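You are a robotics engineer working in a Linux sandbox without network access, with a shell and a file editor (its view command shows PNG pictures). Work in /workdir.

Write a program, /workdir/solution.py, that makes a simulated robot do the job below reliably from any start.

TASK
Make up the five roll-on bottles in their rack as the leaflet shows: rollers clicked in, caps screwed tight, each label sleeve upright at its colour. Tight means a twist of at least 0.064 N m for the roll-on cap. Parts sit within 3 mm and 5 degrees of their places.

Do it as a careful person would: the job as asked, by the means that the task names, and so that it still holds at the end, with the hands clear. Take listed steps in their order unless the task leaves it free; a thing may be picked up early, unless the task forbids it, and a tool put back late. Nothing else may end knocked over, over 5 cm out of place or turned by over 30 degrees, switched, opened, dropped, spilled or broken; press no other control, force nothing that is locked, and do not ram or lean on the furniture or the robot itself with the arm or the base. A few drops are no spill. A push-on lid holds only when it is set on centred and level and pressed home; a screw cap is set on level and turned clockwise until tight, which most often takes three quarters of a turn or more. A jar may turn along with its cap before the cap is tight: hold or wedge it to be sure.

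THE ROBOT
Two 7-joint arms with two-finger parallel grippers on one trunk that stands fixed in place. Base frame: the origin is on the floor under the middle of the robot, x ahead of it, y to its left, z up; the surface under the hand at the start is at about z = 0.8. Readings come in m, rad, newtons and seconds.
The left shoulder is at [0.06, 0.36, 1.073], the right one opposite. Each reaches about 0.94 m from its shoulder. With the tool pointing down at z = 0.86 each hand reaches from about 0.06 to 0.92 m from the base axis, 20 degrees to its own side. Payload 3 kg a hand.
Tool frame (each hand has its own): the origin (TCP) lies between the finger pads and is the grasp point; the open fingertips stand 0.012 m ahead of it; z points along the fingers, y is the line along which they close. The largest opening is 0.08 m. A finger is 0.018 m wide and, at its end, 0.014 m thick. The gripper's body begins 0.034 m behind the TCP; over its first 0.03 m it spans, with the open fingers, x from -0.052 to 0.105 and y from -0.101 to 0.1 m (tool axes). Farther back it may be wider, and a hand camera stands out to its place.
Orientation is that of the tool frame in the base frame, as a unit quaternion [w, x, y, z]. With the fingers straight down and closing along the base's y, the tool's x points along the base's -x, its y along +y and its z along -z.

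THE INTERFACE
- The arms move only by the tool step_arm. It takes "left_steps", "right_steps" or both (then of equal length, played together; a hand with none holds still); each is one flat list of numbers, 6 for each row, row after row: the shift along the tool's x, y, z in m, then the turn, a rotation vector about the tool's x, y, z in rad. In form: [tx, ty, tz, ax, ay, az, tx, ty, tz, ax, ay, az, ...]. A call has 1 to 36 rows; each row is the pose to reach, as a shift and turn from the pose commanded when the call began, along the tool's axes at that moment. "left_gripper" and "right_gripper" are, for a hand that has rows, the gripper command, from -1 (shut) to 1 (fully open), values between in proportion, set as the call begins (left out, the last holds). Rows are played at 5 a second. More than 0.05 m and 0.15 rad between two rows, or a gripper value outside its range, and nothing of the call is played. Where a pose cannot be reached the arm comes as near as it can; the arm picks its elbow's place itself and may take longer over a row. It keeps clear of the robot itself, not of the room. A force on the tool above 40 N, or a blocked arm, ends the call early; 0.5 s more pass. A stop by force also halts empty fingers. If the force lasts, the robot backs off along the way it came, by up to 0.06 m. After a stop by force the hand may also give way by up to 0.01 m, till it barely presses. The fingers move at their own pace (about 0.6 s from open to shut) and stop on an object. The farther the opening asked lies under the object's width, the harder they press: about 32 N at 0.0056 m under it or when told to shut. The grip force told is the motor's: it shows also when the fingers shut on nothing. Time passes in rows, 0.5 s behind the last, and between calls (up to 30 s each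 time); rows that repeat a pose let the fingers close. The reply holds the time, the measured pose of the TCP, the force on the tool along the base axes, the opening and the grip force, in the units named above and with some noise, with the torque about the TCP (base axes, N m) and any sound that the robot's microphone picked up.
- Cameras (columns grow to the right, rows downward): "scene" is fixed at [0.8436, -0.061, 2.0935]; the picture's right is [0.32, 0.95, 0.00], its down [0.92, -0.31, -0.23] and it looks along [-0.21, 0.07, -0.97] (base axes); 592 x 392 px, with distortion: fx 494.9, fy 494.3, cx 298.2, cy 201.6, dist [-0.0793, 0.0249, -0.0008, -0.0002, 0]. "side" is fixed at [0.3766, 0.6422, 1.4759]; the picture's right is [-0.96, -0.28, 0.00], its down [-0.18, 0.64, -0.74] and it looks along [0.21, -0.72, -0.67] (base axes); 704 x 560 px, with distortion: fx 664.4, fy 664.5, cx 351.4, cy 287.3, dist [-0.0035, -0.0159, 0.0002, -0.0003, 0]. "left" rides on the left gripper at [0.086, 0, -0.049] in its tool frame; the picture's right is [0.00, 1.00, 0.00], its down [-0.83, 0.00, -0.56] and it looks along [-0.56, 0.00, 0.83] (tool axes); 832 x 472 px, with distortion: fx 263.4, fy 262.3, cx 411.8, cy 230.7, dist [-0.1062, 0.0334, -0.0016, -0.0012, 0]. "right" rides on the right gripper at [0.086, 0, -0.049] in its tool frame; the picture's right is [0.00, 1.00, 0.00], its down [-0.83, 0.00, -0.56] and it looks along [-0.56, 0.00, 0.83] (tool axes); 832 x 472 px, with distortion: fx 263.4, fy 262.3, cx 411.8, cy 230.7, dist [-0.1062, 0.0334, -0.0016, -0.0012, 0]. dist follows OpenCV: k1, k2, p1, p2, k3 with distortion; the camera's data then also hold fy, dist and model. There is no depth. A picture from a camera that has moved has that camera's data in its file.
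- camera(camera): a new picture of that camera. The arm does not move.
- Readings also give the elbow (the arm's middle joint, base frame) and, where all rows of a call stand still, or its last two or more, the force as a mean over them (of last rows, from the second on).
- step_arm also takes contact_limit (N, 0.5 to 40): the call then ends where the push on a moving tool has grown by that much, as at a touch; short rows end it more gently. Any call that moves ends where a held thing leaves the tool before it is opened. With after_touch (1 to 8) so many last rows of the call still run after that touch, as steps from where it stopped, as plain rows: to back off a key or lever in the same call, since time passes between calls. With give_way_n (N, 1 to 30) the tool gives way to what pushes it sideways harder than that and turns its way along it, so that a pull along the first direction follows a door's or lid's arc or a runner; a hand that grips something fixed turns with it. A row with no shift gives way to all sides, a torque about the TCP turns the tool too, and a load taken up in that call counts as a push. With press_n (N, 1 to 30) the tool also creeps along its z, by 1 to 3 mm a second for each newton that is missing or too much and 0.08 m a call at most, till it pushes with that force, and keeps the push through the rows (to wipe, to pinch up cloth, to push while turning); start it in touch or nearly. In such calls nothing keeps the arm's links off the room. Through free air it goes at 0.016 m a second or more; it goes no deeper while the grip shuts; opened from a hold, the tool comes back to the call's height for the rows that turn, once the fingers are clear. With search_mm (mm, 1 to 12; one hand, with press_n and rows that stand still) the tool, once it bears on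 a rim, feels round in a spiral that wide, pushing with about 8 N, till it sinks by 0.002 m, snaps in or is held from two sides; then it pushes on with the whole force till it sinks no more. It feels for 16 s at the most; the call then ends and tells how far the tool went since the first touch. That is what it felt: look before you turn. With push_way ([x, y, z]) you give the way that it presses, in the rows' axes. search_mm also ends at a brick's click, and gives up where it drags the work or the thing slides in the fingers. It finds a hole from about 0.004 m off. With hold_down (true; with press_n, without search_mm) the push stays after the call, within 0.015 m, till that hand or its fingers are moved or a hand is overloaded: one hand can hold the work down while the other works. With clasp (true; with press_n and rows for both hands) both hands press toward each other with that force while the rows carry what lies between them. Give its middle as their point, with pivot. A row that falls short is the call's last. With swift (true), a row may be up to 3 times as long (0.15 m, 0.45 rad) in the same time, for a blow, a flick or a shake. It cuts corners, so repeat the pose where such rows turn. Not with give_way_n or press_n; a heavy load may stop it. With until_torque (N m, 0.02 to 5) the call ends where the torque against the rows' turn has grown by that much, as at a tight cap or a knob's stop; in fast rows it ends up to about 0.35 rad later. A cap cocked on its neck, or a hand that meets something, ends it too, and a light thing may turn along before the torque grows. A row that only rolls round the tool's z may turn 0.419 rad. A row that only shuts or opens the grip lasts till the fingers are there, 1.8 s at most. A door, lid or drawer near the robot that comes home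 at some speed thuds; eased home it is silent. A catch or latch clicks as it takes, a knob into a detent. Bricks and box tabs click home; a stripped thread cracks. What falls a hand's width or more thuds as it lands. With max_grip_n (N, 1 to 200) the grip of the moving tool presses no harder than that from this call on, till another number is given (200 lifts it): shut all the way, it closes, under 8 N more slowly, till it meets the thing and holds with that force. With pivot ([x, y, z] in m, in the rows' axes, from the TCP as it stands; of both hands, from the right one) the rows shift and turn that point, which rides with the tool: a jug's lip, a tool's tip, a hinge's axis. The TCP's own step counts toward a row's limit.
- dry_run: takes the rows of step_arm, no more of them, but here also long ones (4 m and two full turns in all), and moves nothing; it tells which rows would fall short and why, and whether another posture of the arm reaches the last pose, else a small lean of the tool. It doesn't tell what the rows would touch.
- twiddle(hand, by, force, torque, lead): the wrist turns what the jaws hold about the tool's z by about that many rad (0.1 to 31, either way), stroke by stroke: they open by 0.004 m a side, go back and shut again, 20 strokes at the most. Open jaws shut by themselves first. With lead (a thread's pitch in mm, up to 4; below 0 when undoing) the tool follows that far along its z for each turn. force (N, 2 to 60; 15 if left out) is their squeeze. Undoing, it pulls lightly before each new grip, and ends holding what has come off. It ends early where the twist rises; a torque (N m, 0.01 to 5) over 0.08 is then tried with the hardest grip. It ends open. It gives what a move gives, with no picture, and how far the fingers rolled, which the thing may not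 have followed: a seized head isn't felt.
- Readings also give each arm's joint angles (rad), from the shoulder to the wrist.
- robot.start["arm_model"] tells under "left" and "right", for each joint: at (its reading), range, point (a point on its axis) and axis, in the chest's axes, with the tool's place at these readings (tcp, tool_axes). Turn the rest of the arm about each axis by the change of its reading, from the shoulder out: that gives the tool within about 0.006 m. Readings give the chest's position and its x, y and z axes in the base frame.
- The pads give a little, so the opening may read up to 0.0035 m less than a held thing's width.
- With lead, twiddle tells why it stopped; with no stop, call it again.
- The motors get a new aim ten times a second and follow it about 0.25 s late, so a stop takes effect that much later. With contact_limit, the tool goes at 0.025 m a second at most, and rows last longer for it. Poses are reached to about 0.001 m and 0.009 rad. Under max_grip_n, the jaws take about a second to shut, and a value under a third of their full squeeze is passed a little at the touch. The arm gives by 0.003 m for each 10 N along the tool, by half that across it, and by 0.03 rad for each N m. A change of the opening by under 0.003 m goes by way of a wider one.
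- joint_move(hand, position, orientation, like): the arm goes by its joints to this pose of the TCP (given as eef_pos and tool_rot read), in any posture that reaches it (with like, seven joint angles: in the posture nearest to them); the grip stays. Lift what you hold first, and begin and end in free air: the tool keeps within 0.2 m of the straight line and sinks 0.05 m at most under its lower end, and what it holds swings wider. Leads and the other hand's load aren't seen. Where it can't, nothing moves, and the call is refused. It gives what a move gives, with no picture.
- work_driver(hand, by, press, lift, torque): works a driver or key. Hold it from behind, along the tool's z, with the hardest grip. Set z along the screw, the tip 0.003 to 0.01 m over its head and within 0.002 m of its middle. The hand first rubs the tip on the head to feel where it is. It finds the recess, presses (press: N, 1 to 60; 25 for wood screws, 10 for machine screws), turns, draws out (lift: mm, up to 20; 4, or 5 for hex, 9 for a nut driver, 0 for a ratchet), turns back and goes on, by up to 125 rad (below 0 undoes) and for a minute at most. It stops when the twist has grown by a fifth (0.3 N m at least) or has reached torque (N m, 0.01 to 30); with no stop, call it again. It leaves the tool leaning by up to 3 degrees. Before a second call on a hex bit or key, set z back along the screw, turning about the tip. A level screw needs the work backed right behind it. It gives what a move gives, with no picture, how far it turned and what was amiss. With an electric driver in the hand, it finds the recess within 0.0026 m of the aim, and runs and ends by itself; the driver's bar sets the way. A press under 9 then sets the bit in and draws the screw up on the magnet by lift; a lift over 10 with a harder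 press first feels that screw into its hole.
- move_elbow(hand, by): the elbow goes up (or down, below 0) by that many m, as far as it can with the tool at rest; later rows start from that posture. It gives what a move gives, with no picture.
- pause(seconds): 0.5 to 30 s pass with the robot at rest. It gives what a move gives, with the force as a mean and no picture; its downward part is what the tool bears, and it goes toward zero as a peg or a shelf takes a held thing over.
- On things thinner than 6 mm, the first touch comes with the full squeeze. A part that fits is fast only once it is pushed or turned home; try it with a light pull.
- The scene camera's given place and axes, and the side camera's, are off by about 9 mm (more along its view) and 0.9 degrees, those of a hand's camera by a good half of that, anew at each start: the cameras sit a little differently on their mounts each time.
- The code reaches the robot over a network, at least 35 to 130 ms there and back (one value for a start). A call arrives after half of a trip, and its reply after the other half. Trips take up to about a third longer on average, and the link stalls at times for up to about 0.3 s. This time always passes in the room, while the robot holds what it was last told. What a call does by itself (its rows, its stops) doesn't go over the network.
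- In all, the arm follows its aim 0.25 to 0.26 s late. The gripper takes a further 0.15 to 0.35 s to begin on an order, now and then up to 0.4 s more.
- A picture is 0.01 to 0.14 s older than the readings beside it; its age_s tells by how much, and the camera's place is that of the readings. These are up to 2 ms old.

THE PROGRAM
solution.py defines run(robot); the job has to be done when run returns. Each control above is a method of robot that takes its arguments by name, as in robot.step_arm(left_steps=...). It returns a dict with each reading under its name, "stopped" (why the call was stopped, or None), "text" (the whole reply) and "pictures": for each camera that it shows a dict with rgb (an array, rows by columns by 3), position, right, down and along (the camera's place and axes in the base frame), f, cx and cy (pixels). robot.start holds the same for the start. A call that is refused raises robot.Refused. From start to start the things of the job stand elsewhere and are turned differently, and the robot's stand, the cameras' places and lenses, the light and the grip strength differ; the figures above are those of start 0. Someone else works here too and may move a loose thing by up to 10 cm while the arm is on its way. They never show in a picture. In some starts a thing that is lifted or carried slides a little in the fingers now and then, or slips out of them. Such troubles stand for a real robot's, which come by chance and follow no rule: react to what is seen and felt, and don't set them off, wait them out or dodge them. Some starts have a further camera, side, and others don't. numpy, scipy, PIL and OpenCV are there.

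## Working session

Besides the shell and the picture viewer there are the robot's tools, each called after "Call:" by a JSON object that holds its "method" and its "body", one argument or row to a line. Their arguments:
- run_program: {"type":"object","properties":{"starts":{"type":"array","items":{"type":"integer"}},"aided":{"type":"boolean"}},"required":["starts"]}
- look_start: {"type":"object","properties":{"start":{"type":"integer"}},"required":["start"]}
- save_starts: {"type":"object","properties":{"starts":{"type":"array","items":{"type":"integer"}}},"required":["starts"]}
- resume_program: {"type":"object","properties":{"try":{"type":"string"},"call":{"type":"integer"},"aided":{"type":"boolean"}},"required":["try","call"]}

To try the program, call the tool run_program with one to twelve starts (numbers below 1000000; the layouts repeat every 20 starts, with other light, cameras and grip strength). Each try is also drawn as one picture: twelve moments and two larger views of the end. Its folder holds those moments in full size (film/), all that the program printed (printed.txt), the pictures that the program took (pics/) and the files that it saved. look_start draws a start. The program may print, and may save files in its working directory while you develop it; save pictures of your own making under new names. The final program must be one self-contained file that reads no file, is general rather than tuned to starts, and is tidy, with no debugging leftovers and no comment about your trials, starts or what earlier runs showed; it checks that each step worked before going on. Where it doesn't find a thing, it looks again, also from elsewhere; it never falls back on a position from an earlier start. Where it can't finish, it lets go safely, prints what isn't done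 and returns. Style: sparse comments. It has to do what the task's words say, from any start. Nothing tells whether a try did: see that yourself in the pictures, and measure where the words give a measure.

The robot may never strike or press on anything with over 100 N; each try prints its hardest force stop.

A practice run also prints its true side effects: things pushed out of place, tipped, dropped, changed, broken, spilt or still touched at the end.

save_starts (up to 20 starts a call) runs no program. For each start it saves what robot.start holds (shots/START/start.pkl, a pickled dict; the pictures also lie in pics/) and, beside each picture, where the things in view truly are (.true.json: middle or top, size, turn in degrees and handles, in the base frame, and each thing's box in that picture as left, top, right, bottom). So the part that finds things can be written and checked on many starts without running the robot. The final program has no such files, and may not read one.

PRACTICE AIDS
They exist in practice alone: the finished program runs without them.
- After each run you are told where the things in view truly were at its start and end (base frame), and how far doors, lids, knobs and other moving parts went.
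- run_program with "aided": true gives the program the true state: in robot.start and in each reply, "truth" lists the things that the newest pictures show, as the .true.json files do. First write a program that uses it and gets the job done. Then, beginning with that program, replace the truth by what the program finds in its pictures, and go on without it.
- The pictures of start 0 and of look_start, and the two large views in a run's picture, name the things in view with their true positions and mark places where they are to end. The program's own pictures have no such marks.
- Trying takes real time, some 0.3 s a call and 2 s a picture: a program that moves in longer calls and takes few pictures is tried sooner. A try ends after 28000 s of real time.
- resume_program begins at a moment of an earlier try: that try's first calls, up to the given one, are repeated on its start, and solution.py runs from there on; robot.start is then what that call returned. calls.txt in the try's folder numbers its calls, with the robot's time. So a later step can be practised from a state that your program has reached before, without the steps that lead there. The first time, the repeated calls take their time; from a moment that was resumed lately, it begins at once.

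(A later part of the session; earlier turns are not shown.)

Call:
{"method": "run_program", "body": {
  "starts": [220,221,222,223,224,225,226,227,228,229,230,231]
}}

```text
start 220: the program ran to its end; ended at 1265 s after 720 calls; force stops 0; side effects: none; picture: runs/039_start220/film.png
truly, at the start (base frame, m): bottle rack middle [0.71, 0.001, 0.814], turned -95.0 degrees; roll-on bottle middle [0.606, 0.111, 0.834], turned 7.0 degrees; purple label sleeve middle [0.614, -0.076, 0.813], turned -91.0 degrees; roll-on bottle middle [0.572, 0.317, 0.834], turned -3.0 degrees; green label sleeve middle [0.546, 0.143, 0.813], turned 60.0 degrees; roll-on bottle middle [0.697, 0.177, 0.834], turned -48.0 degrees; yellow label sleeve middle [0.618, -0.152, 0.813], turned -88.0 degrees; roll-on bottle middle [0.626, 0.267, 0.834], turned -54.0 degrees; pink label sleeve middle [0.618, -0.014, 0.813], turned -83.0 degrees; roll-on bottle middle [0.694, 0.32, 0.834], turned 174.0 degrees; blue label sleeve middle [0.625, 0.058, 0.813], turned -81.0 degrees; roller insert middle [0.521, 0.013, 0.812], turned -92.0 degrees; roll-on cap middle [0.545, -0.134, 0.816], turned -62.0 degrees; roller insert middle [0.671, 0.233, 0.812], turned -124.0 degrees; roll-on cap middle [0.514, -0.233, 0.816], turned 37.0 degrees; roller insert middle [0.652, 0.174, 0.812], turned -43.0 degrees
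truly, at the end (base frame, m): bottle rack middle [0.682, 0.008, 0.814], turned -95.0 degrees; roll-on bottle middle [0.682, -0.092, 0.842], turned 31.0 degrees; purple label sleeve middle [0.698, 0.107, 0.841], turned -25.0 degrees; roll-on bottle middle [0.694, 0.058, 0.842], turned 9.0 degrees; green label sleeve middle [0.694, 0.058, 0.841], turned 114.0 degrees; roll-on bottle middle [0.686, -0.043, 0.842], turned 17.0 degrees; yellow label sleeve middle [0.69, 0.007, 0.841], turned -41.0 degrees; roll-on bottle middle [0.69, 0.007, 0.842], turned -29.0 degrees; pink label sleeve middle [0.687, -0.042, 0.841], turned -35.0 degrees; roll-on bottle middle [0.698, 0.107, 0.842], turned 161.0 degrees; blue label sleeve middle [0.682, -0.092, 0.841], turned -22.0 degrees; roller insert middle [0.69, 0.007, 0.88], turned -103.0 degrees; roll-on cap middle [0.694, 0.058, 0.881], turned -91.0 degrees; roller insert middle [0.698, 0.107, 0.88], turned -136.0 degrees; roll-on cap middle [0.69, 0.007, 0.881], turned 69.0 degrees; roller insert middle [0.694, 0.058, 0.88], turned 29.0 degrees
Setback: the views of the rack do not agree.
All five bottles are made up.

start 221: the program ran to its end; ended at 1259 s after 727 calls; force stops 0; side effects: none; picture: runs/039_start221/film.png
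truly, at the start (base frame, m): bottle rack middle [0.722, 0.103, 0.814], turned -93.0 degrees; roll-on bottle middle [0.565, 0.326, 0.834], turned 81.0 degrees; purple label sleeve middle [0.616, 0.046, 0.813], turned 71.0 degrees; roll-on bottle middle [0.552, 0.405, 0.834], turned 63.0 degrees; green label sleeve middle [0.59, 0.27, 0.813], turned 176.0 degrees; roll-on bottle middle [0.623, 0.346, 0.834], turned -91.0 degrees; yellow label sleeve middle [0.624, -0.013, 0.813], turned -107.0 degrees; roll-on bottle middle [0.683, 0.273, 0.834], turned -56.0 degrees; pink label sleeve middle [0.62, 0.126, 0.813], turned -7.0 degrees; roll-on bottle middle [0.713, 0.391, 0.834], turned -126.0 degrees; blue label sleeve middle [0.641, 0.198, 0.813], turned 129.0 degrees; roller insert middle [0.56, 0.45, 0.812], turned -98.0 degrees; roll-on cap middle [0.547, -0.05, 0.816], turned 79.0 degrees; roller insert middle [0.565, -0.091, 0.812], turned 70.0 degrees; roll-on cap middle [0.643, -0.306, 0.816], turned 115.0 degrees; roller insert middle [0.68, -0.06, 0.812], turned 76.0 degrees
truly, at the end (base frame, m): bottle rack middle [0.723, 0.102, 0.814], turned -93.0 degrees; roll-on bottle middle [0.726, 0.002, 0.842], turned 106.0 degrees; purple label sleeve middle [0.736, 0.202, 0.841], turned 143.0 degrees; roll-on bottle middle [0.733, 0.152, 0.842], turned 73.0 degrees; green label sleeve middle [0.734, 0.152, 0.841], turned -136.0 degrees; roll-on bottle middle [0.731, 0.102, 0.842], turned -68.0 degrees; yellow label sleeve middle [0.731, 0.102, 0.841], turned -53.0 degrees; roll-on bottle middle [0.729, 0.052, 0.842], turned -24.0 degrees; pink label sleeve middle [0.729, 0.052, 0.841], turned 40.0 degrees; roll-on bottle middle [0.736, 0.202, 0.842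], turned -135.0 degrees; blue label sleeve middle [0.726, 0.002, 0.841], turned 76.0 degrees; roller insert middle [0.736, 0.202, 0.88], turned -107.0 degrees; roll-on cap middle [0.731, 0.102, 0.881], turned 102.0 degrees; roller insert middle [0.726, 0.002, 0.88], turned 84.0 degrees; roll-on cap middle [0.726, 0.002, 0.881], turned 108.0 degrees; roller insert middle [0.733, 0.152, 0.88], turned -3.0 degrees
All five bottles are made up.

start 222: the program ran to its end; ended at 1461 s after 887 calls; force stops 0; side effects: none; picture: runs/039_start222/film.png
truly, at the start (base frame, m): bottle rack middle [0.733, -0.029, 0.814], turned -88.0 degrees; roll-on bottle middle [0.55, 0.226, 0.834], turned -136.0 degrees; purple label sleeve middle [0.62, -0.062, 0.813], turned 156.0 degrees; roll-on bottle middle [0.582, 0.28, 0.834], turned 26.0 degrees; green label sleeve middle [0.617, 0.11, 0.813], turned -89.0 degrees; roll-on bottle middle [0.607, 0.228, 0.834], turned 55.0 degrees; yellow label sleeve middle [0.554, -0.155, 0.813], turned 18.0 degrees; roll-on bottle middle [0.72, 0.163, 0.834], turned -82.0 degrees; pink label sleeve middle [0.635, -0.004, 0.813], turned -77.0 degrees; roll-on bottle middle [0.681, 0.213, 0.834], turned 109.0 degrees; blue label sleeve middle [0.642, 0.048, 0.813], turned -85.0 degrees; roller insert middle [0.67, -0.078, 0.812], turned 145.0 degrees; roll-on cap middle [0.535, -0.229, 0.816], turned -104.0 degrees; roller insert middle [0.57, 0.164, 0.812], turned -98.0 degrees; roll-on cap middle [0.578, -0.262, 0.816], turned 91.0 degrees; roller insert middle [0.706, 0.26, 0.812], turned 163.0 degrees
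truly, at the end (base frame, m): bottle rack middle [0.736, -0.028, 0.814], turned -88.0 degrees; roll-on bottle middle [0.747, -0.127, 0.842], turned -162.0 degrees; purple label sleeve middle [0.741, 0.073, 0.841], turned 115.0 degrees; roll-on bottle middle [0.745, -0.027, 0.842], turned -11.0 degrees; green label sleeve middle [0.743, 0.023, 0.841], turned -126.0 degrees; roll-on bottle middle [0.746, -0.077, 0.842], turned 7.0 degrees; yellow label sleeve middle [0.745, -0.027, 0.841], turned -19.0 degrees; roll-on bottle middle [0.743, 0.023, 0.842], turned -118.0 degrees; pink label sleeve middle [0.745, -0.077, 0.841], turned -148.0 degrees; roll-on bottle middle [0.742, 0.073, 0.842], turned 90.0 degrees; blue label sleeve middle [0.747, -0.127, 0.841], turned -115.0 degrees; roller insert middle [0.746, -0.077, 0.88], turned 133.0 degrees; roll-on cap middle [0.743, 0.023, 0.881], turned -150.0 degrees; roller insert middle [0.743, 0.023, 0.88], turned -116.0 degrees; roll-on cap middle [0.745, -0.027, 0.881], turned 42.0 degrees; roller insert middle [0.742, 0.073, 0.88], turned 145.0 degrees
All five bottles are made up.

start 223: the program ran to its end; ended at 1288 s after 730 calls; force stops 0; side effects: none; picture: runs/039_start223/film.png
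truly, at the start (base frame, m): bottle rack middle [0.788, 0.086, 0.814], turned -88.0 degrees; roll-on bottle middle [0.598, 0.259, 0.834], turned -90.0 degrees; purple label sleeve middle [0.663, 0.035, 0.813], turned -85.0 degrees; roll-on bottle middle [0.657, 0.331, 0.834], turned 135.0 degrees; green label sleeve middle [0.703, 0.222, 0.813], turned -111.0 degrees; roll-on bottle middle [0.738, 0.339, 0.834], turned 154.0 degrees; yellow label sleeve middle [0.717, -0.021, 0.813], turned 95.0 degrees; roll-on bottle middle [0.703, 0.28, 0.834], turned -88.0 degrees; pink label sleeve middle [0.691, 0.084, 0.813], turned -105.0 degrees; roll-on bottle middle [0.791, 0.342, 0.834], turned 125.0 degrees; blue label sleeve middle [0.707, 0.166, 0.813], turned 134.0 degrees; roller insert middle [0.652, 0.146, 0.812], turned -130.0 degrees; roll-on cap middle [0.576, -0.067, 0.816], turned -122.0 degrees; roller insert middle [0.696, -0.069, 0.812], turned -27.0 degrees; roll-on cap middle [0.709, -0.29, 0.816], turned -40.0 degrees; roller insert middle [0.653, -0.211, 0.812], turned -155.0 degrees
truly, at the end (base frame, m): bottle rack middle [0.759, 0.076, 0.814], turned -88.0 degrees; roll-on bottle middle [0.77, -0.023, 0.842], turned -71.0 degrees; purple label sleeve middle [0.765, 0.176, 0.841], turned -146.0 degrees; roll-on bottle middle [0.767, 0.076, 0.842], turned 80.0 degrees; green label sleeve middle [0.765, 0.127, 0.841], turned -165.0 degrees; roll-on bottle middle [0.765, 0.127, 0.842], turned 102.0 degrees; yellow label sleeve middle [0.768, 0.076, 0.841], turned 96.0 degrees; roll-on bottle middle [0.769, 0.027, 0.842], turned -142.0 degrees; pink label sleeve middle [0.769, 0.026, 0.841], turned -45.0 degrees; roll-on bottle middle [0.765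, 0.176, 0.842], turned 114.0 degrees; blue label sleeve middle [0.771, -0.023, 0.841], turned 61.0 degrees; roller insert middle [0.765, 0.176, 0.88], turned -141.0 degrees; roll-on cap middle [0.765, 0.127, 0.881], turned -167.0 degrees; roller insert middle [0.765, 0.127, 0.88], turned -79.0 degrees; roll-on cap middle [0.77, -0.023, 0.881], turned -61.0 degrees; roller insert middle [0.769, 0.027, 0.88], turned -167.0 degrees
All five bottles are made up.

start 224: the program ran to its end; ended at 1421 s after 773 calls; force stops 0; side effects: none; picture: runs/039_start224/film.png
truly, at the start (base frame, m): bottle rack middle [0.777, 0.086, 0.814], turned -91.0 degrees; roll-on bottle middle [0.623, 0.333, 0.834], turned 9.0 degrees; purple label sleeve middle [0.68, 0.051, 0.813], turned -83.0 degrees; roll-on bottle middle [0.681, 0.299, 0.834], turned -95.0 degrees; green label sleeve middle [0.665, 0.203, 0.813], turned -80.0 degrees; roll-on bottle middle [0.669, 0.36, 0.834], turned 176.0 degrees; yellow label sleeve middle [0.709, -0.034, 0.813], turned -93.0 degrees; roll-on bottle middle [0.782, 0.352, 0.834], turned 98.0 degrees; pink label sleeve middle [0.683, 0.1, 0.813], turned -90.0 degrees; roll-on bottle middle [0.731, 0.368, 0.834], turned -140.0 degrees; blue label sleeve middle [0.696, 0.155, 0.813], turned 3.0 degrees; roller insert middle [0.584, 0.007, 0.812], turned 27.0 degrees; roll-on cap middle [0.585, -0.105, 0.816], turned 26.0 degrees; roller insert middle [0.788, 0.306, 0.812], turned -14.0 degrees; roll-on cap middle [0.676, -0.18, 0.816], turned 47.0 degrees; roller insert middle [0.604, 0.241, 0.812], turned 65.0 degrees
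truly, at the end (base frame, m): bottle rack middle [0.76, 0.079, 0.814], turned -91.0 degrees; roll-on bottle middle [0.766, -0.021, 0.842], turned -45.0 degrees; purple label sleeve middle [0.771, 0.178, 0.841], turned -167.0 degrees; roll-on bottle middle [0.767, 0.028, 0.842], turned -153.0 degrees; green label sleeve middle [0.769, 0.128, 0.841], turned -128.0 degrees; roll-on bottle middle [0.768, 0.079, 0.842], turned 139.0 degrees; yellow label sleeve middle [0.769, 0.079, 0.841], turned -16.0 degrees; roll-on bottle middle [0.771, 0.178, 0.842], turned 76.0 degrees; pink label sleeve middle [0.767, 0.028, 0.841], turned -66.0 degrees; roll-on bottle middle [0.769, 0.129, 0.842], turned 166.0 degrees; blue label sleeve middle [0.765, -0.021, 0.841], turned 50.0 degrees; roller insert middle [0.766, -0.021, 0.88], turned -3.0 degrees; roll-on cap middle [0.769, 0.129, 0.881], turned 58.0 degrees; roller insert middle [0.771, 0.178, 0.88], turned -36.0 degrees; roll-on cap middle [0.767, 0.028, 0.881], turned 80.0 degrees; roller insert middle [0.769, 0.129, 0.88], turned 54.0 degrees
Setback: the cap is not between the fingers.
All five bottles are made up.

start 225: the program ran to its end; ended at 1252 s after 688 calls; force stops 0; side effects: none; picture: runs/039_start225/film.png
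truly, at the start (base frame, m): bottle rack middle [0.721, -0.028, 0.814], turned -92.0 degrees; roll-on bottle middle [0.593, 0.142, 0.834], turned 129.0 degrees; purple label sleeve middle [0.626, -0.058, 0.813], turned -85.0 degrees; roll-on bottle middle [0.563, 0.328, 0.834], turned 69.0 degrees; green label sleeve middle [0.655, 0.142, 0.813], turned 6.0 degrees; roll-on bottle middle [0.635, 0.273, 0.834], turned 142.0 degrees; yellow label sleeve middle [0.65, -0.122, 0.813], turned 173.0 degrees; roll-on bottle middle [0.703, 0.187, 0.834], turned 59.0 degrees; pink label sleeve middle [0.64, 0.004, 0.813], turned -77.0 degrees; roll-on bottle middle [0.749, 0.179, 0.834], turned -2.0 degrees; blue label sleeve middle [0.619, 0.066, 0.813], turned -119.0 degrees; roller insert middle [0.682, 0.347, 0.812], turned -99.0 degrees; roll-on cap middle [0.637, -0.262, 0.816], turned -105.0 degrees; roller insert middle [0.593, -0.163, 0.812], turned 173.0 degrees; roll-on cap middle [0.645, -0.32, 0.816], turned -180.0 degrees; roller insert middle [0.583, 0.213, 0.812], turned 37.0 degrees
truly, at the end (base frame, m): bottle rack middle [0.724, -0.027, 0.814], turned -92.0 degrees; roll-on bottle middle [0.728, -0.128, 0.842], turned 108.0 degrees; purple label sleeve middle [0.735, 0.072, 0.841], turned -42.0 degrees; roll-on bottle middle [0.732, -0.028, 0.842], turned 92.0 degrees; green label sleeve middle [0.733, 0.023, 0.841], turned 52.0 degrees; roll-on bottle middle [0.733, 0.023, 0.842], turned 174.0 degrees; yellow label sleeve middle [0.732, -0.028, 0.841], turned -133.0 degrees; roll-on bottle middle [0.73, -0.078, 0.842], turned 122.0 degrees; pink label sleeve middle [0.73, -0.078, 0.841], turned -23.0 degrees; roll-on bottle middle [0.735,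 0.072, 0.842], turned -14.0 degrees; blue label sleeve middle [0.728, -0.128, 0.841], turned -65.0 degrees; roller insert middle [0.735, 0.072, 0.88], turned -111.0 degrees; roll-on cap middle [0.732, -0.028, 0.881], turned -159.0 degrees; roller insert middle [0.732, -0.028, 0.88], turned 153.0 degrees; roll-on cap middle [0.73, -0.078, 0.88], turned -117.0 degrees; roller insert middle [0.733, 0.023, 0.88], turned 27.0 degrees
All five bottles are made up.

start 226: the program ran to its end; ended at 1247 s after 724 calls; force stops 0; side effects: none; picture: runs/039_start226/film.png
truly, at the start (base frame, m): bottle rack middle [0.714, 0.124, 0.814], turned -93.0 degrees; roll-on bottle middle [0.61, 0.424, 0.834], turned -84.0 degrees; purple label sleeve middle [0.631, 0.077, 0.813], turned -94.0 degrees; roll-on bottle middle [0.654, 0.471, 0.834], turned 42.0 degrees; green label sleeve middle [0.681, 0.291, 0.813], turned -84.0 degrees; roll-on bottle middle [0.58, 0.355, 0.834], turned 176.0 degrees; yellow label sleeve middle [0.637, -0.022, 0.813], turned -78.0 degrees; roll-on bottle middle [0.726, 0.323, 0.834], turned -92.0 degrees; pink label sleeve middle [0.617, 0.132, 0.813], turned -92.0 degrees; roll-on bottle middle [0.662, 0.34, 0.834], turned -40.0 degrees; blue label sleeve middle [0.639, 0.211, 0.813], turned -105.0 degrees; roller insert middle [0.513, 0.219, 0.812], turned 79.0 degrees; roll-on cap middle [0.54, 0.011, 0.816], turned 18.0 degrees; roller insert middle [0.685, 0.411, 0.812], turned 159.0 degrees; roll-on cap middle [0.566, -0.179, 0.816], turned 109.0 degrees; roller insert middle [0.576, 0.292, 0.812], turned 76.0 degrees
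truly, at the end (base frame, m): bottle rack middle [0.714, 0.123, 0.814], turned -93.0 degrees; roll-on bottle middle [0.725, 0.173, 0.842], turned -60.0 degrees; purple label sleeve middle [0.729, 0.223, 0.841], turned -24.0 degrees; roll-on bottle middle [0.729, 0.222, 0.842], turned 30.0 degrees; green label sleeve middle [0.725, 0.173, 0.841], turned -12.0 degrees; roll-on bottle middle [0.716, 0.023, 0.842], turned -170.0 degrees; yellow label sleeve middle [0.723, 0.122, 0.841], turned -24.0 degrees; roll-on bottle middle [0.723, 0.122, 0.842], turned -52.0 degrees; pink label sleeve middle [0.72, 0.073, 0.841], turned -38.0 degrees; roll-on bottle middle [0.72, 0.073, 0.842], turned -16.0 degrees; blue label sleeve middle [0.717, 0.023, 0.841], turned -51.0 degrees; roller insert middle [0.723, 0.122, 0.88], turned 48.0 degrees; roll-on cap middle [0.725, 0.173, 0.881], turned 16.0 degrees; roller insert middle [0.729, 0.222, 0.88], turned 148.0 degrees; roll-on cap middle [0.723, 0.122, 0.881], turned 129.0 degrees; roller insert middle [0.725, 0.173, 0.88], turned 53.0 degrees
All five bottles are made up.

start 227: the program ran to its end; ended at 1493 s after 802 calls; force stops 0; side effects: none; picture: runs/039_start227/film.png
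truly, at the start (base frame, m): bottle rack middle [0.736, 0.039, 0.814], turned -90.0 degrees; roll-on bottle middle [0.596, 0.321, 0.834], turned -111.0 degrees; purple label sleeve middle [0.628, -0.018, 0.813], turned -95.0 degrees; roll-on bottle middle [0.54, 0.246, 0.834], turned -137.0 degrees; green label sleeve middle [0.609, 0.196, 0.813], turned -90.0 degrees; roll-on bottle middle [0.597, 0.262, 0.834], turned 47.0 degrees; yellow label sleeve middle [0.624, -0.075, 0.813], turned -121.0 degrees; roll-on bottle middle [0.672, 0.273, 0.834], turned -51.0 degrees; pink label sleeve middle [0.615, 0.049, 0.813], turned 164.0 degrees; roll-on bottle middle [0.744, 0.234, 0.834], turned -142.0 degrees; blue label sleeve middle [0.656, 0.16, 0.813], turned -81.0 degrees; roller insert middle [0.562, 0.197, 0.812], turned 161.0 degrees; roll-on cap middle [0.599, -0.179, 0.816], turned 155.0 degrees; roller insert middle [0.683, 0.227, 0.812], turned -92.0 degrees; roll-on cap middle [0.588, -0.348, 0.816], turned -70.0 degrees; roller insert middle [0.574, -0.064, 0.812], turned 128.0 degrees
truly, at the end (base frame, m): bottle rack middle [0.738, 0.04, 0.814], turned -91.0 degrees; roll-on bottle middle [0.746, 0.04, 0.842], turned -128.0 degrees; purple label sleeve middle [0.746, 0.139, 0.841], turned -166.0 degrees; roll-on bottle middle [0.746, -0.061, 0.842], turned 169.0 degrees; green label sleeve middle [0.746, 0.09, 0.841], turned -56.0 degrees; roll-on bottle middle [0.746, -0.011, 0.842], turned -8.0 degrees; yellow label sleeve middle [0.746, 0.04, 0.841], turned -159.0 degrees; roll-on bottle middle [0.747, 0.09, 0.842], turned -101.0 degrees; pink label sleeve middle [0.746, -0.011, 0.841], turned -160.0 degrees; roll-on bottle middle [0.746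, 0.139, 0.842], turned -169.0 degrees; blue label sleeve middle [0.746, -0.06, 0.841], turned -117.0 degrees; roller insert middle [0.747, 0.09, 0.88], turned 147.0 degrees; roll-on cap middle [0.747, 0.09, 0.881], turned 102.0 degrees; roller insert middle [0.746, 0.139, 0.88], turned -120.0 degrees; roll-on cap middle [0.746, -0.011, 0.881], turned -44.0 degrees; roller insert middle [0.746, 0.04, 0.88], turned -178.0 degrees
Setback: a bottle is out of reach.
Setback: a bottle is missing.
All five bottles are made up.

start 228: the program ran to its end; ended at 1445 s after 848 calls; force stops 0; side effects: none; picture: runs/039_start228/film.png
truly, at the start (base frame, m): bottle rack middle [0.731, -0.003, 0.814], turned -89.0 degrees; roll-on bottle middle [0.584, 0.294, 0.834], turned 133.0 degrees; purple label sleeve middle [0.659, -0.055, 0.813], turned -81.0 degrees; roll-on bottle middle [0.537, 0.291, 0.834], turned -95.0 degrees; green label sleeve middle [0.545, 0.153, 0.813], turned 27.0 degrees; roll-on bottle middle [0.692, 0.314, 0.834], turned 168.0 degrees; yellow label sleeve middle [0.649, -0.149, 0.813], turned -64.0 degrees; roll-on bottle middle [0.669, 0.218, 0.834], turned -98.0 degrees; pink label sleeve middle [0.651, 0.007, 0.813], turned 71.0 degrees; roll-on bottle middle [0.767, 0.249, 0.834], turned -74.0 degrees; blue label sleeve middle [0.646, 0.166, 0.813], turned -54.0 degrees; roller insert middle [0.713, -0.201, 0.812], turned 67.0 degrees; roll-on cap middle [0.555, -0.154, 0.816], turned -8.0 degrees; roller insert middle [0.753, 0.176, 0.812], turned -123.0 degrees; roll-on cap middle [0.608, -0.374, 0.816], turned -5.0 degrees; roller insert middle [0.646, 0.051, 0.812], turned -18.0 degrees
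truly, at the end (base frame, m): bottle rack middle [0.73, -0.003, 0.814], turned -90.0 degrees; roll-on bottle middle [0.738, -0.053, 0.842], turned 155.0 degrees; purple label sleeve middle [0.738, 0.098, 0.841], turned -52.0 degrees; roll-on bottle middle [0.739, -0.102, 0.842], turned -122.0 degrees; green label sleeve middle [0.738, 0.047, 0.841], turned 63.0 degrees; roll-on bottle middle [0.738, 0.047, 0.842], turned 117.0 degrees; yellow label sleeve middle [0.738, -0.002, 0.841], turned -28.0 degrees; roll-on bottle middle [0.738, -0.002, 0.842], turned -157.0 degrees; pink label sleeve middle [0.738, -0.053, 0.841], turned 36.0 degrees; roll-on bottle middle [0.738, 0.098, 0.842], turned -100.0 degrees; blue label sleeve middle [0.739, -0.103, 0.841], turned -12.0 degrees; roller insert middle [0.738, -0.053, 0.88], turned 42.0 degrees; roll-on cap middle [0.738, 0.098, 0.881], turned -14.0 degrees; roller insert middle [0.738, 0.098, 0.88], turned -137.0 degrees; roll-on cap middle [0.738, -0.053, 0.881], turned -48.0 degrees; roller insert middle [0.738, 0.047, 0.88], turned -2.0 degrees
All five bottles are made up.

start 229: the program ran to its end; ended at 1268 s after 714 calls; force stops 0; side effects: none; picture: runs/039_start229/film.png
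truly, at the start (base frame, m): bottle rack middle [0.778, 0.1, 0.814], turned -90.0 degrees; roll-on bottle middle [0.587, 0.343, 0.834], turned -123.0 degrees; purple label sleeve middle [0.708, 0.032, 0.813], turned -108.0 degrees; roll-on bottle middle [0.696, 0.415, 0.834], turned 138.0 degrees; green label sleeve middle [0.686, 0.261, 0.813], turned 48.0 degrees; roll-on bottle middle [0.68, 0.319, 0.834], turned -100.0 degrees; yellow label sleeve middle [0.691, -0.054, 0.813], turned -74.0 degrees; roll-on bottle middle [0.747, 0.273, 0.834], turned -84.0 degrees; pink label sleeve middle [0.67, 0.111, 0.813], turned 57.0 degrees; roll-on bottle middle [0.762, 0.363, 0.834], turned -74.0 degrees; blue label sleeve middle [0.697, 0.192, 0.813], turned -95.0 degrees; roller insert middle [0.65, 0.36, 0.812], turned -11.0 degrees; roll-on cap middle [0.625, -0.041, 0.816], turned -25.0 degrees; roller insert middle [0.744, 0.311, 0.812], turned 105.0 degrees; roll-on cap middle [0.634, -0.176, 0.816], turned -69.0 degrees; roller insert middle [0.615, 0.24, 0.812], turned 19.0 degrees
truly, at the end (base frame, m): bottle rack middle [0.753, 0.09, 0.814], turned -90.0 degrees; roll-on bottle middle [0.76, -0.01, 0.842], turned -169.0 degrees; purple label sleeve middle [0.762, 0.19, 0.841], turned -168.0 degrees; roll-on bottle middle [0.761, 0.14, 0.842], turned 79.0 degrees; green label sleeve middle [0.761, 0.14, 0.841], turned 107.0 degrees; roll-on bottle middle [0.76, 0.04, 0.842], turned -158.0 degrees; yellow label sleeve middle [0.761, 0.09, 0.841], turned -17.0 degrees; roll-on bottle middle [0.761, 0.09, 0.842], turned -110.0 degrees; pink label sleeve middle [0.76, 0.04, 0.841], turned -3.0 degrees; roll-on bottle middle [0.762, 0.19, 0.842], turned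 -92.0 degrees; blue label sleeve middle [0.76, -0.011, 0.841], turned -49.0 degrees; roller insert middle [0.761, 0.14, 0.88], turned -27.0 degrees; roll-on cap middle [0.761, 0.14, 0.881], turned -75.0 degrees; roller insert middle [0.762, 0.19, 0.88], turned 102.0 degrees; roll-on cap middle [0.761, 0.09, 0.881], turned -113.0 degrees; roller insert middle [0.761, 0.09, 0.88], turned 11.0 degrees
Setback: the roller is not between the fingers.
All five bottles are made up.

start 230: the program ran to its end; ended at 1241 s after 661 calls; force stops 0; side effects: none; picture: runs/039_start230/film.png
truly, at the start (base frame, m): bottle rack middle [0.775, 0.052, 0.814], turned -94.0 degrees; roll-on bottle middle [0.633, 0.305, 0.834], turned -106.0 degrees; purple label sleeve middle [0.669, -0.022, 0.813], turned -89.0 degrees; roll-on bottle middle [0.639, 0.255, 0.834], turned -120.0 degrees; green label sleeve middle [0.698, 0.166, 0.813], turned 166.0 degrees; roll-on bottle middle [0.663, 0.364, 0.834], turned 118.0 degrees; yellow label sleeve middle [0.682, -0.075, 0.813], turned -103.0 degrees; roll-on bottle middle [0.805, 0.229, 0.834], turned -13.0 degrees; pink label sleeve middle [0.659, 0.028, 0.813], turned -101.0 degrees; roll-on bottle middle [0.701, 0.287, 0.834], turned 41.0 degrees; blue label sleeve middle [0.688, 0.096, 0.813], turned -91.0 degrees; roller insert middle [0.763, 0.282, 0.812], turned -18.0 degrees; roll-on cap middle [0.596, -0.098, 0.816], turned -123.0 degrees; roller insert middle [0.635, 0.11, 0.812], turned 114.0 degrees; roll-on cap middle [0.674, -0.259, 0.816], turned -47.0 degrees; roller insert middle [0.567, 0.175, 0.812], turned 24.0 degrees
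truly, at the end (base frame, m): bottle rack middle [0.759, 0.058, 0.814], turned -94.0 degrees; roll-on bottle middle [0.763, 0.008, 0.842], turned -41.0 degrees; purple label sleeve middle [0.774, 0.157, 0.841], turned -4.0 degrees; roll-on bottle middle [0.759, -0.042, 0.842], turned -90.0 degrees; green label sleeve middle [0.771, 0.107, 0.841], turned -148.0 degrees; roll-on bottle middle [0.771, 0.107, 0.842], turned 140.0 degrees; yellow label sleeve middle [0.766, 0.057, 0.841], turned -49.0 degrees; roll-on bottle middle [0.774, 0.157, 0.842], turned -30.0 degrees; pink label sleeve middle [0.763, 0.007, 0.841], turned -47.0 degrees; roll-on bottle middle [0.766, 0.057, 0.842], turned 67.0 degrees; blue label sleeve middle [0.759, -0.042, 0.841], turned -37.0 degrees; roller insert middle [0.774, 0.157, 0.88], turned -16.0 degrees; roll-on cap middle [0.774, 0.157, 0.881], turned -132.0 degrees; roller insert middle [0.771, 0.107, 0.88], turned 100.0 degrees; roll-on cap middle [0.763, 0.008, 0.881], turned -50.0 degrees; roller insert middle [0.766, 0.057, 0.88], turned 15.0 degrees
All five bottles are made up.

start 231: the program ran to its end; ended at 1351 s after 758 calls; force stops 0; side effects: none; picture: runs/039_start231/film.png
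truly, at the start (base frame, m): bottle rack middle [0.728, 0.1, 0.814], turned -90.0 degrees; roll-on bottle middle [0.662, 0.146, 0.834], turned 160.0 degrees; purple label sleeve middle [0.632, 0.029, 0.813], turned -112.0 degrees; roll-on bottle middle [0.564, 0.255, 0.834], turned 104.0 degrees; green label sleeve middle [0.636, 0.21, 0.813], turned -112.0 degrees; roll-on bottle middle [0.74, 0.334, 0.834], turned 94.0 degrees; yellow label sleeve middle [0.636, -0.025, 0.813], turned -89.0 degrees; roll-on bottle middle [0.636, 0.301, 0.834], turned -55.0 degrees; pink label sleeve middle [0.627, 0.08, 0.813], turned -91.0 degrees; roll-on bottle middle [0.653, 0.394, 0.834], turned 7.0 degrees; blue label sleeve middle [0.611, 0.139, 0.813], turned 61.0 degrees; roller insert middle [0.582, 0.313, 0.812], turned -136.0 degrees; roll-on cap middle [0.584, -0.044, 0.816], turned -63.0 degrees; roller insert middle [0.523, 0.288, 0.812], turned 176.0 degrees; roll-on cap middle [0.661, -0.317, 0.816], turned 165.0 degrees; roller insert middle [0.513, 0.12, 0.812], turned -121.0 degrees
truly, at the end (base frame, m): bottle rack middle [0.73, 0.099, 0.814], turned -90.0 degrees; roll-on bottle middle [0.738, -0.001, 0.842], turned 112.0 degrees; purple label sleeve middle [0.739, 0.199, 0.841], turned -33.0 degrees; roll-on bottle middle [0.739, 0.049, 0.842], turned 56.0 degrees; green label sleeve middle [0.739, 0.149, 0.841], turned -154.0 degrees; roll-on bottle middle [0.739, 0.199, 0.842], turned 78.0 degrees; yellow label sleeve middle [0.738, 0.098, 0.841], turned -131.0 degrees; roll-on bottle middle [0.738, 0.099, 0.842], turned -113.0 degrees; pink label sleeve middle [0.739, 0.049, 0.841], turned -124.0 degrees; roll-on bottle middle [0.739, 0.149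, 0.842], turned -44.0 degrees; blue label sleeve middle [0.738, -0.001, 0.841], turned 42.0 degrees; roller insert middle [0.739, 0.199, 0.88], turned -151.0 degrees; roll-on cap middle [0.739, 0.149, 0.881], turned -113.0 degrees; roller insert middle [0.739, 0.149, 0.88], turned 161.0 degrees; roll-on cap middle [0.738, -0.001, 0.881], turned 136.0 degrees; roller insert middle [0.738, 0.099, 0.88], turned -142.0 degrees
All five bottles are made up.
```

```bash
cd /workdir && python - 039 < ends.py && python -c "
from PIL import Image
print(Image.open('tmp/ends.png').size)"; ls runs/039_start220; cat runs/039_start220/printed.txt | head; cat ends.py
```

```text
(1860, 1360)
calls.txt
film
film.png
pics
printed.txt
solution.py
Setback: the views of the rack do not agree.
All five bottles are made up.
import sys,glob,cv2,numpy as np
run=sys.argv[1];ims=[]
for d in sorted(glob.glob(f'runs/{run}_*')):
    f=sorted(glob.glob(d+'/pics/*.png'),key=lambda x:int(x.split('/')[-1].split('_')[0]))[-1]
    im=cv2.rotate(cv2.imread(f),cv2.ROTATE_180)[60:400,110:730].copy()
    im=(255*(im/255)**.75).astype(np.uint8)
    cv2.putText(im,d[-8:],(5,20),0,.7,(255,255,0),2);ims.append(im)
while len(ims)%3: ims.append(ims[0]*0)
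cv2.imwrite('tmp/ends.png',np.vstack([np.hstack(ims[k:k+3]) for k in range(0,len(ims),3)]))
```

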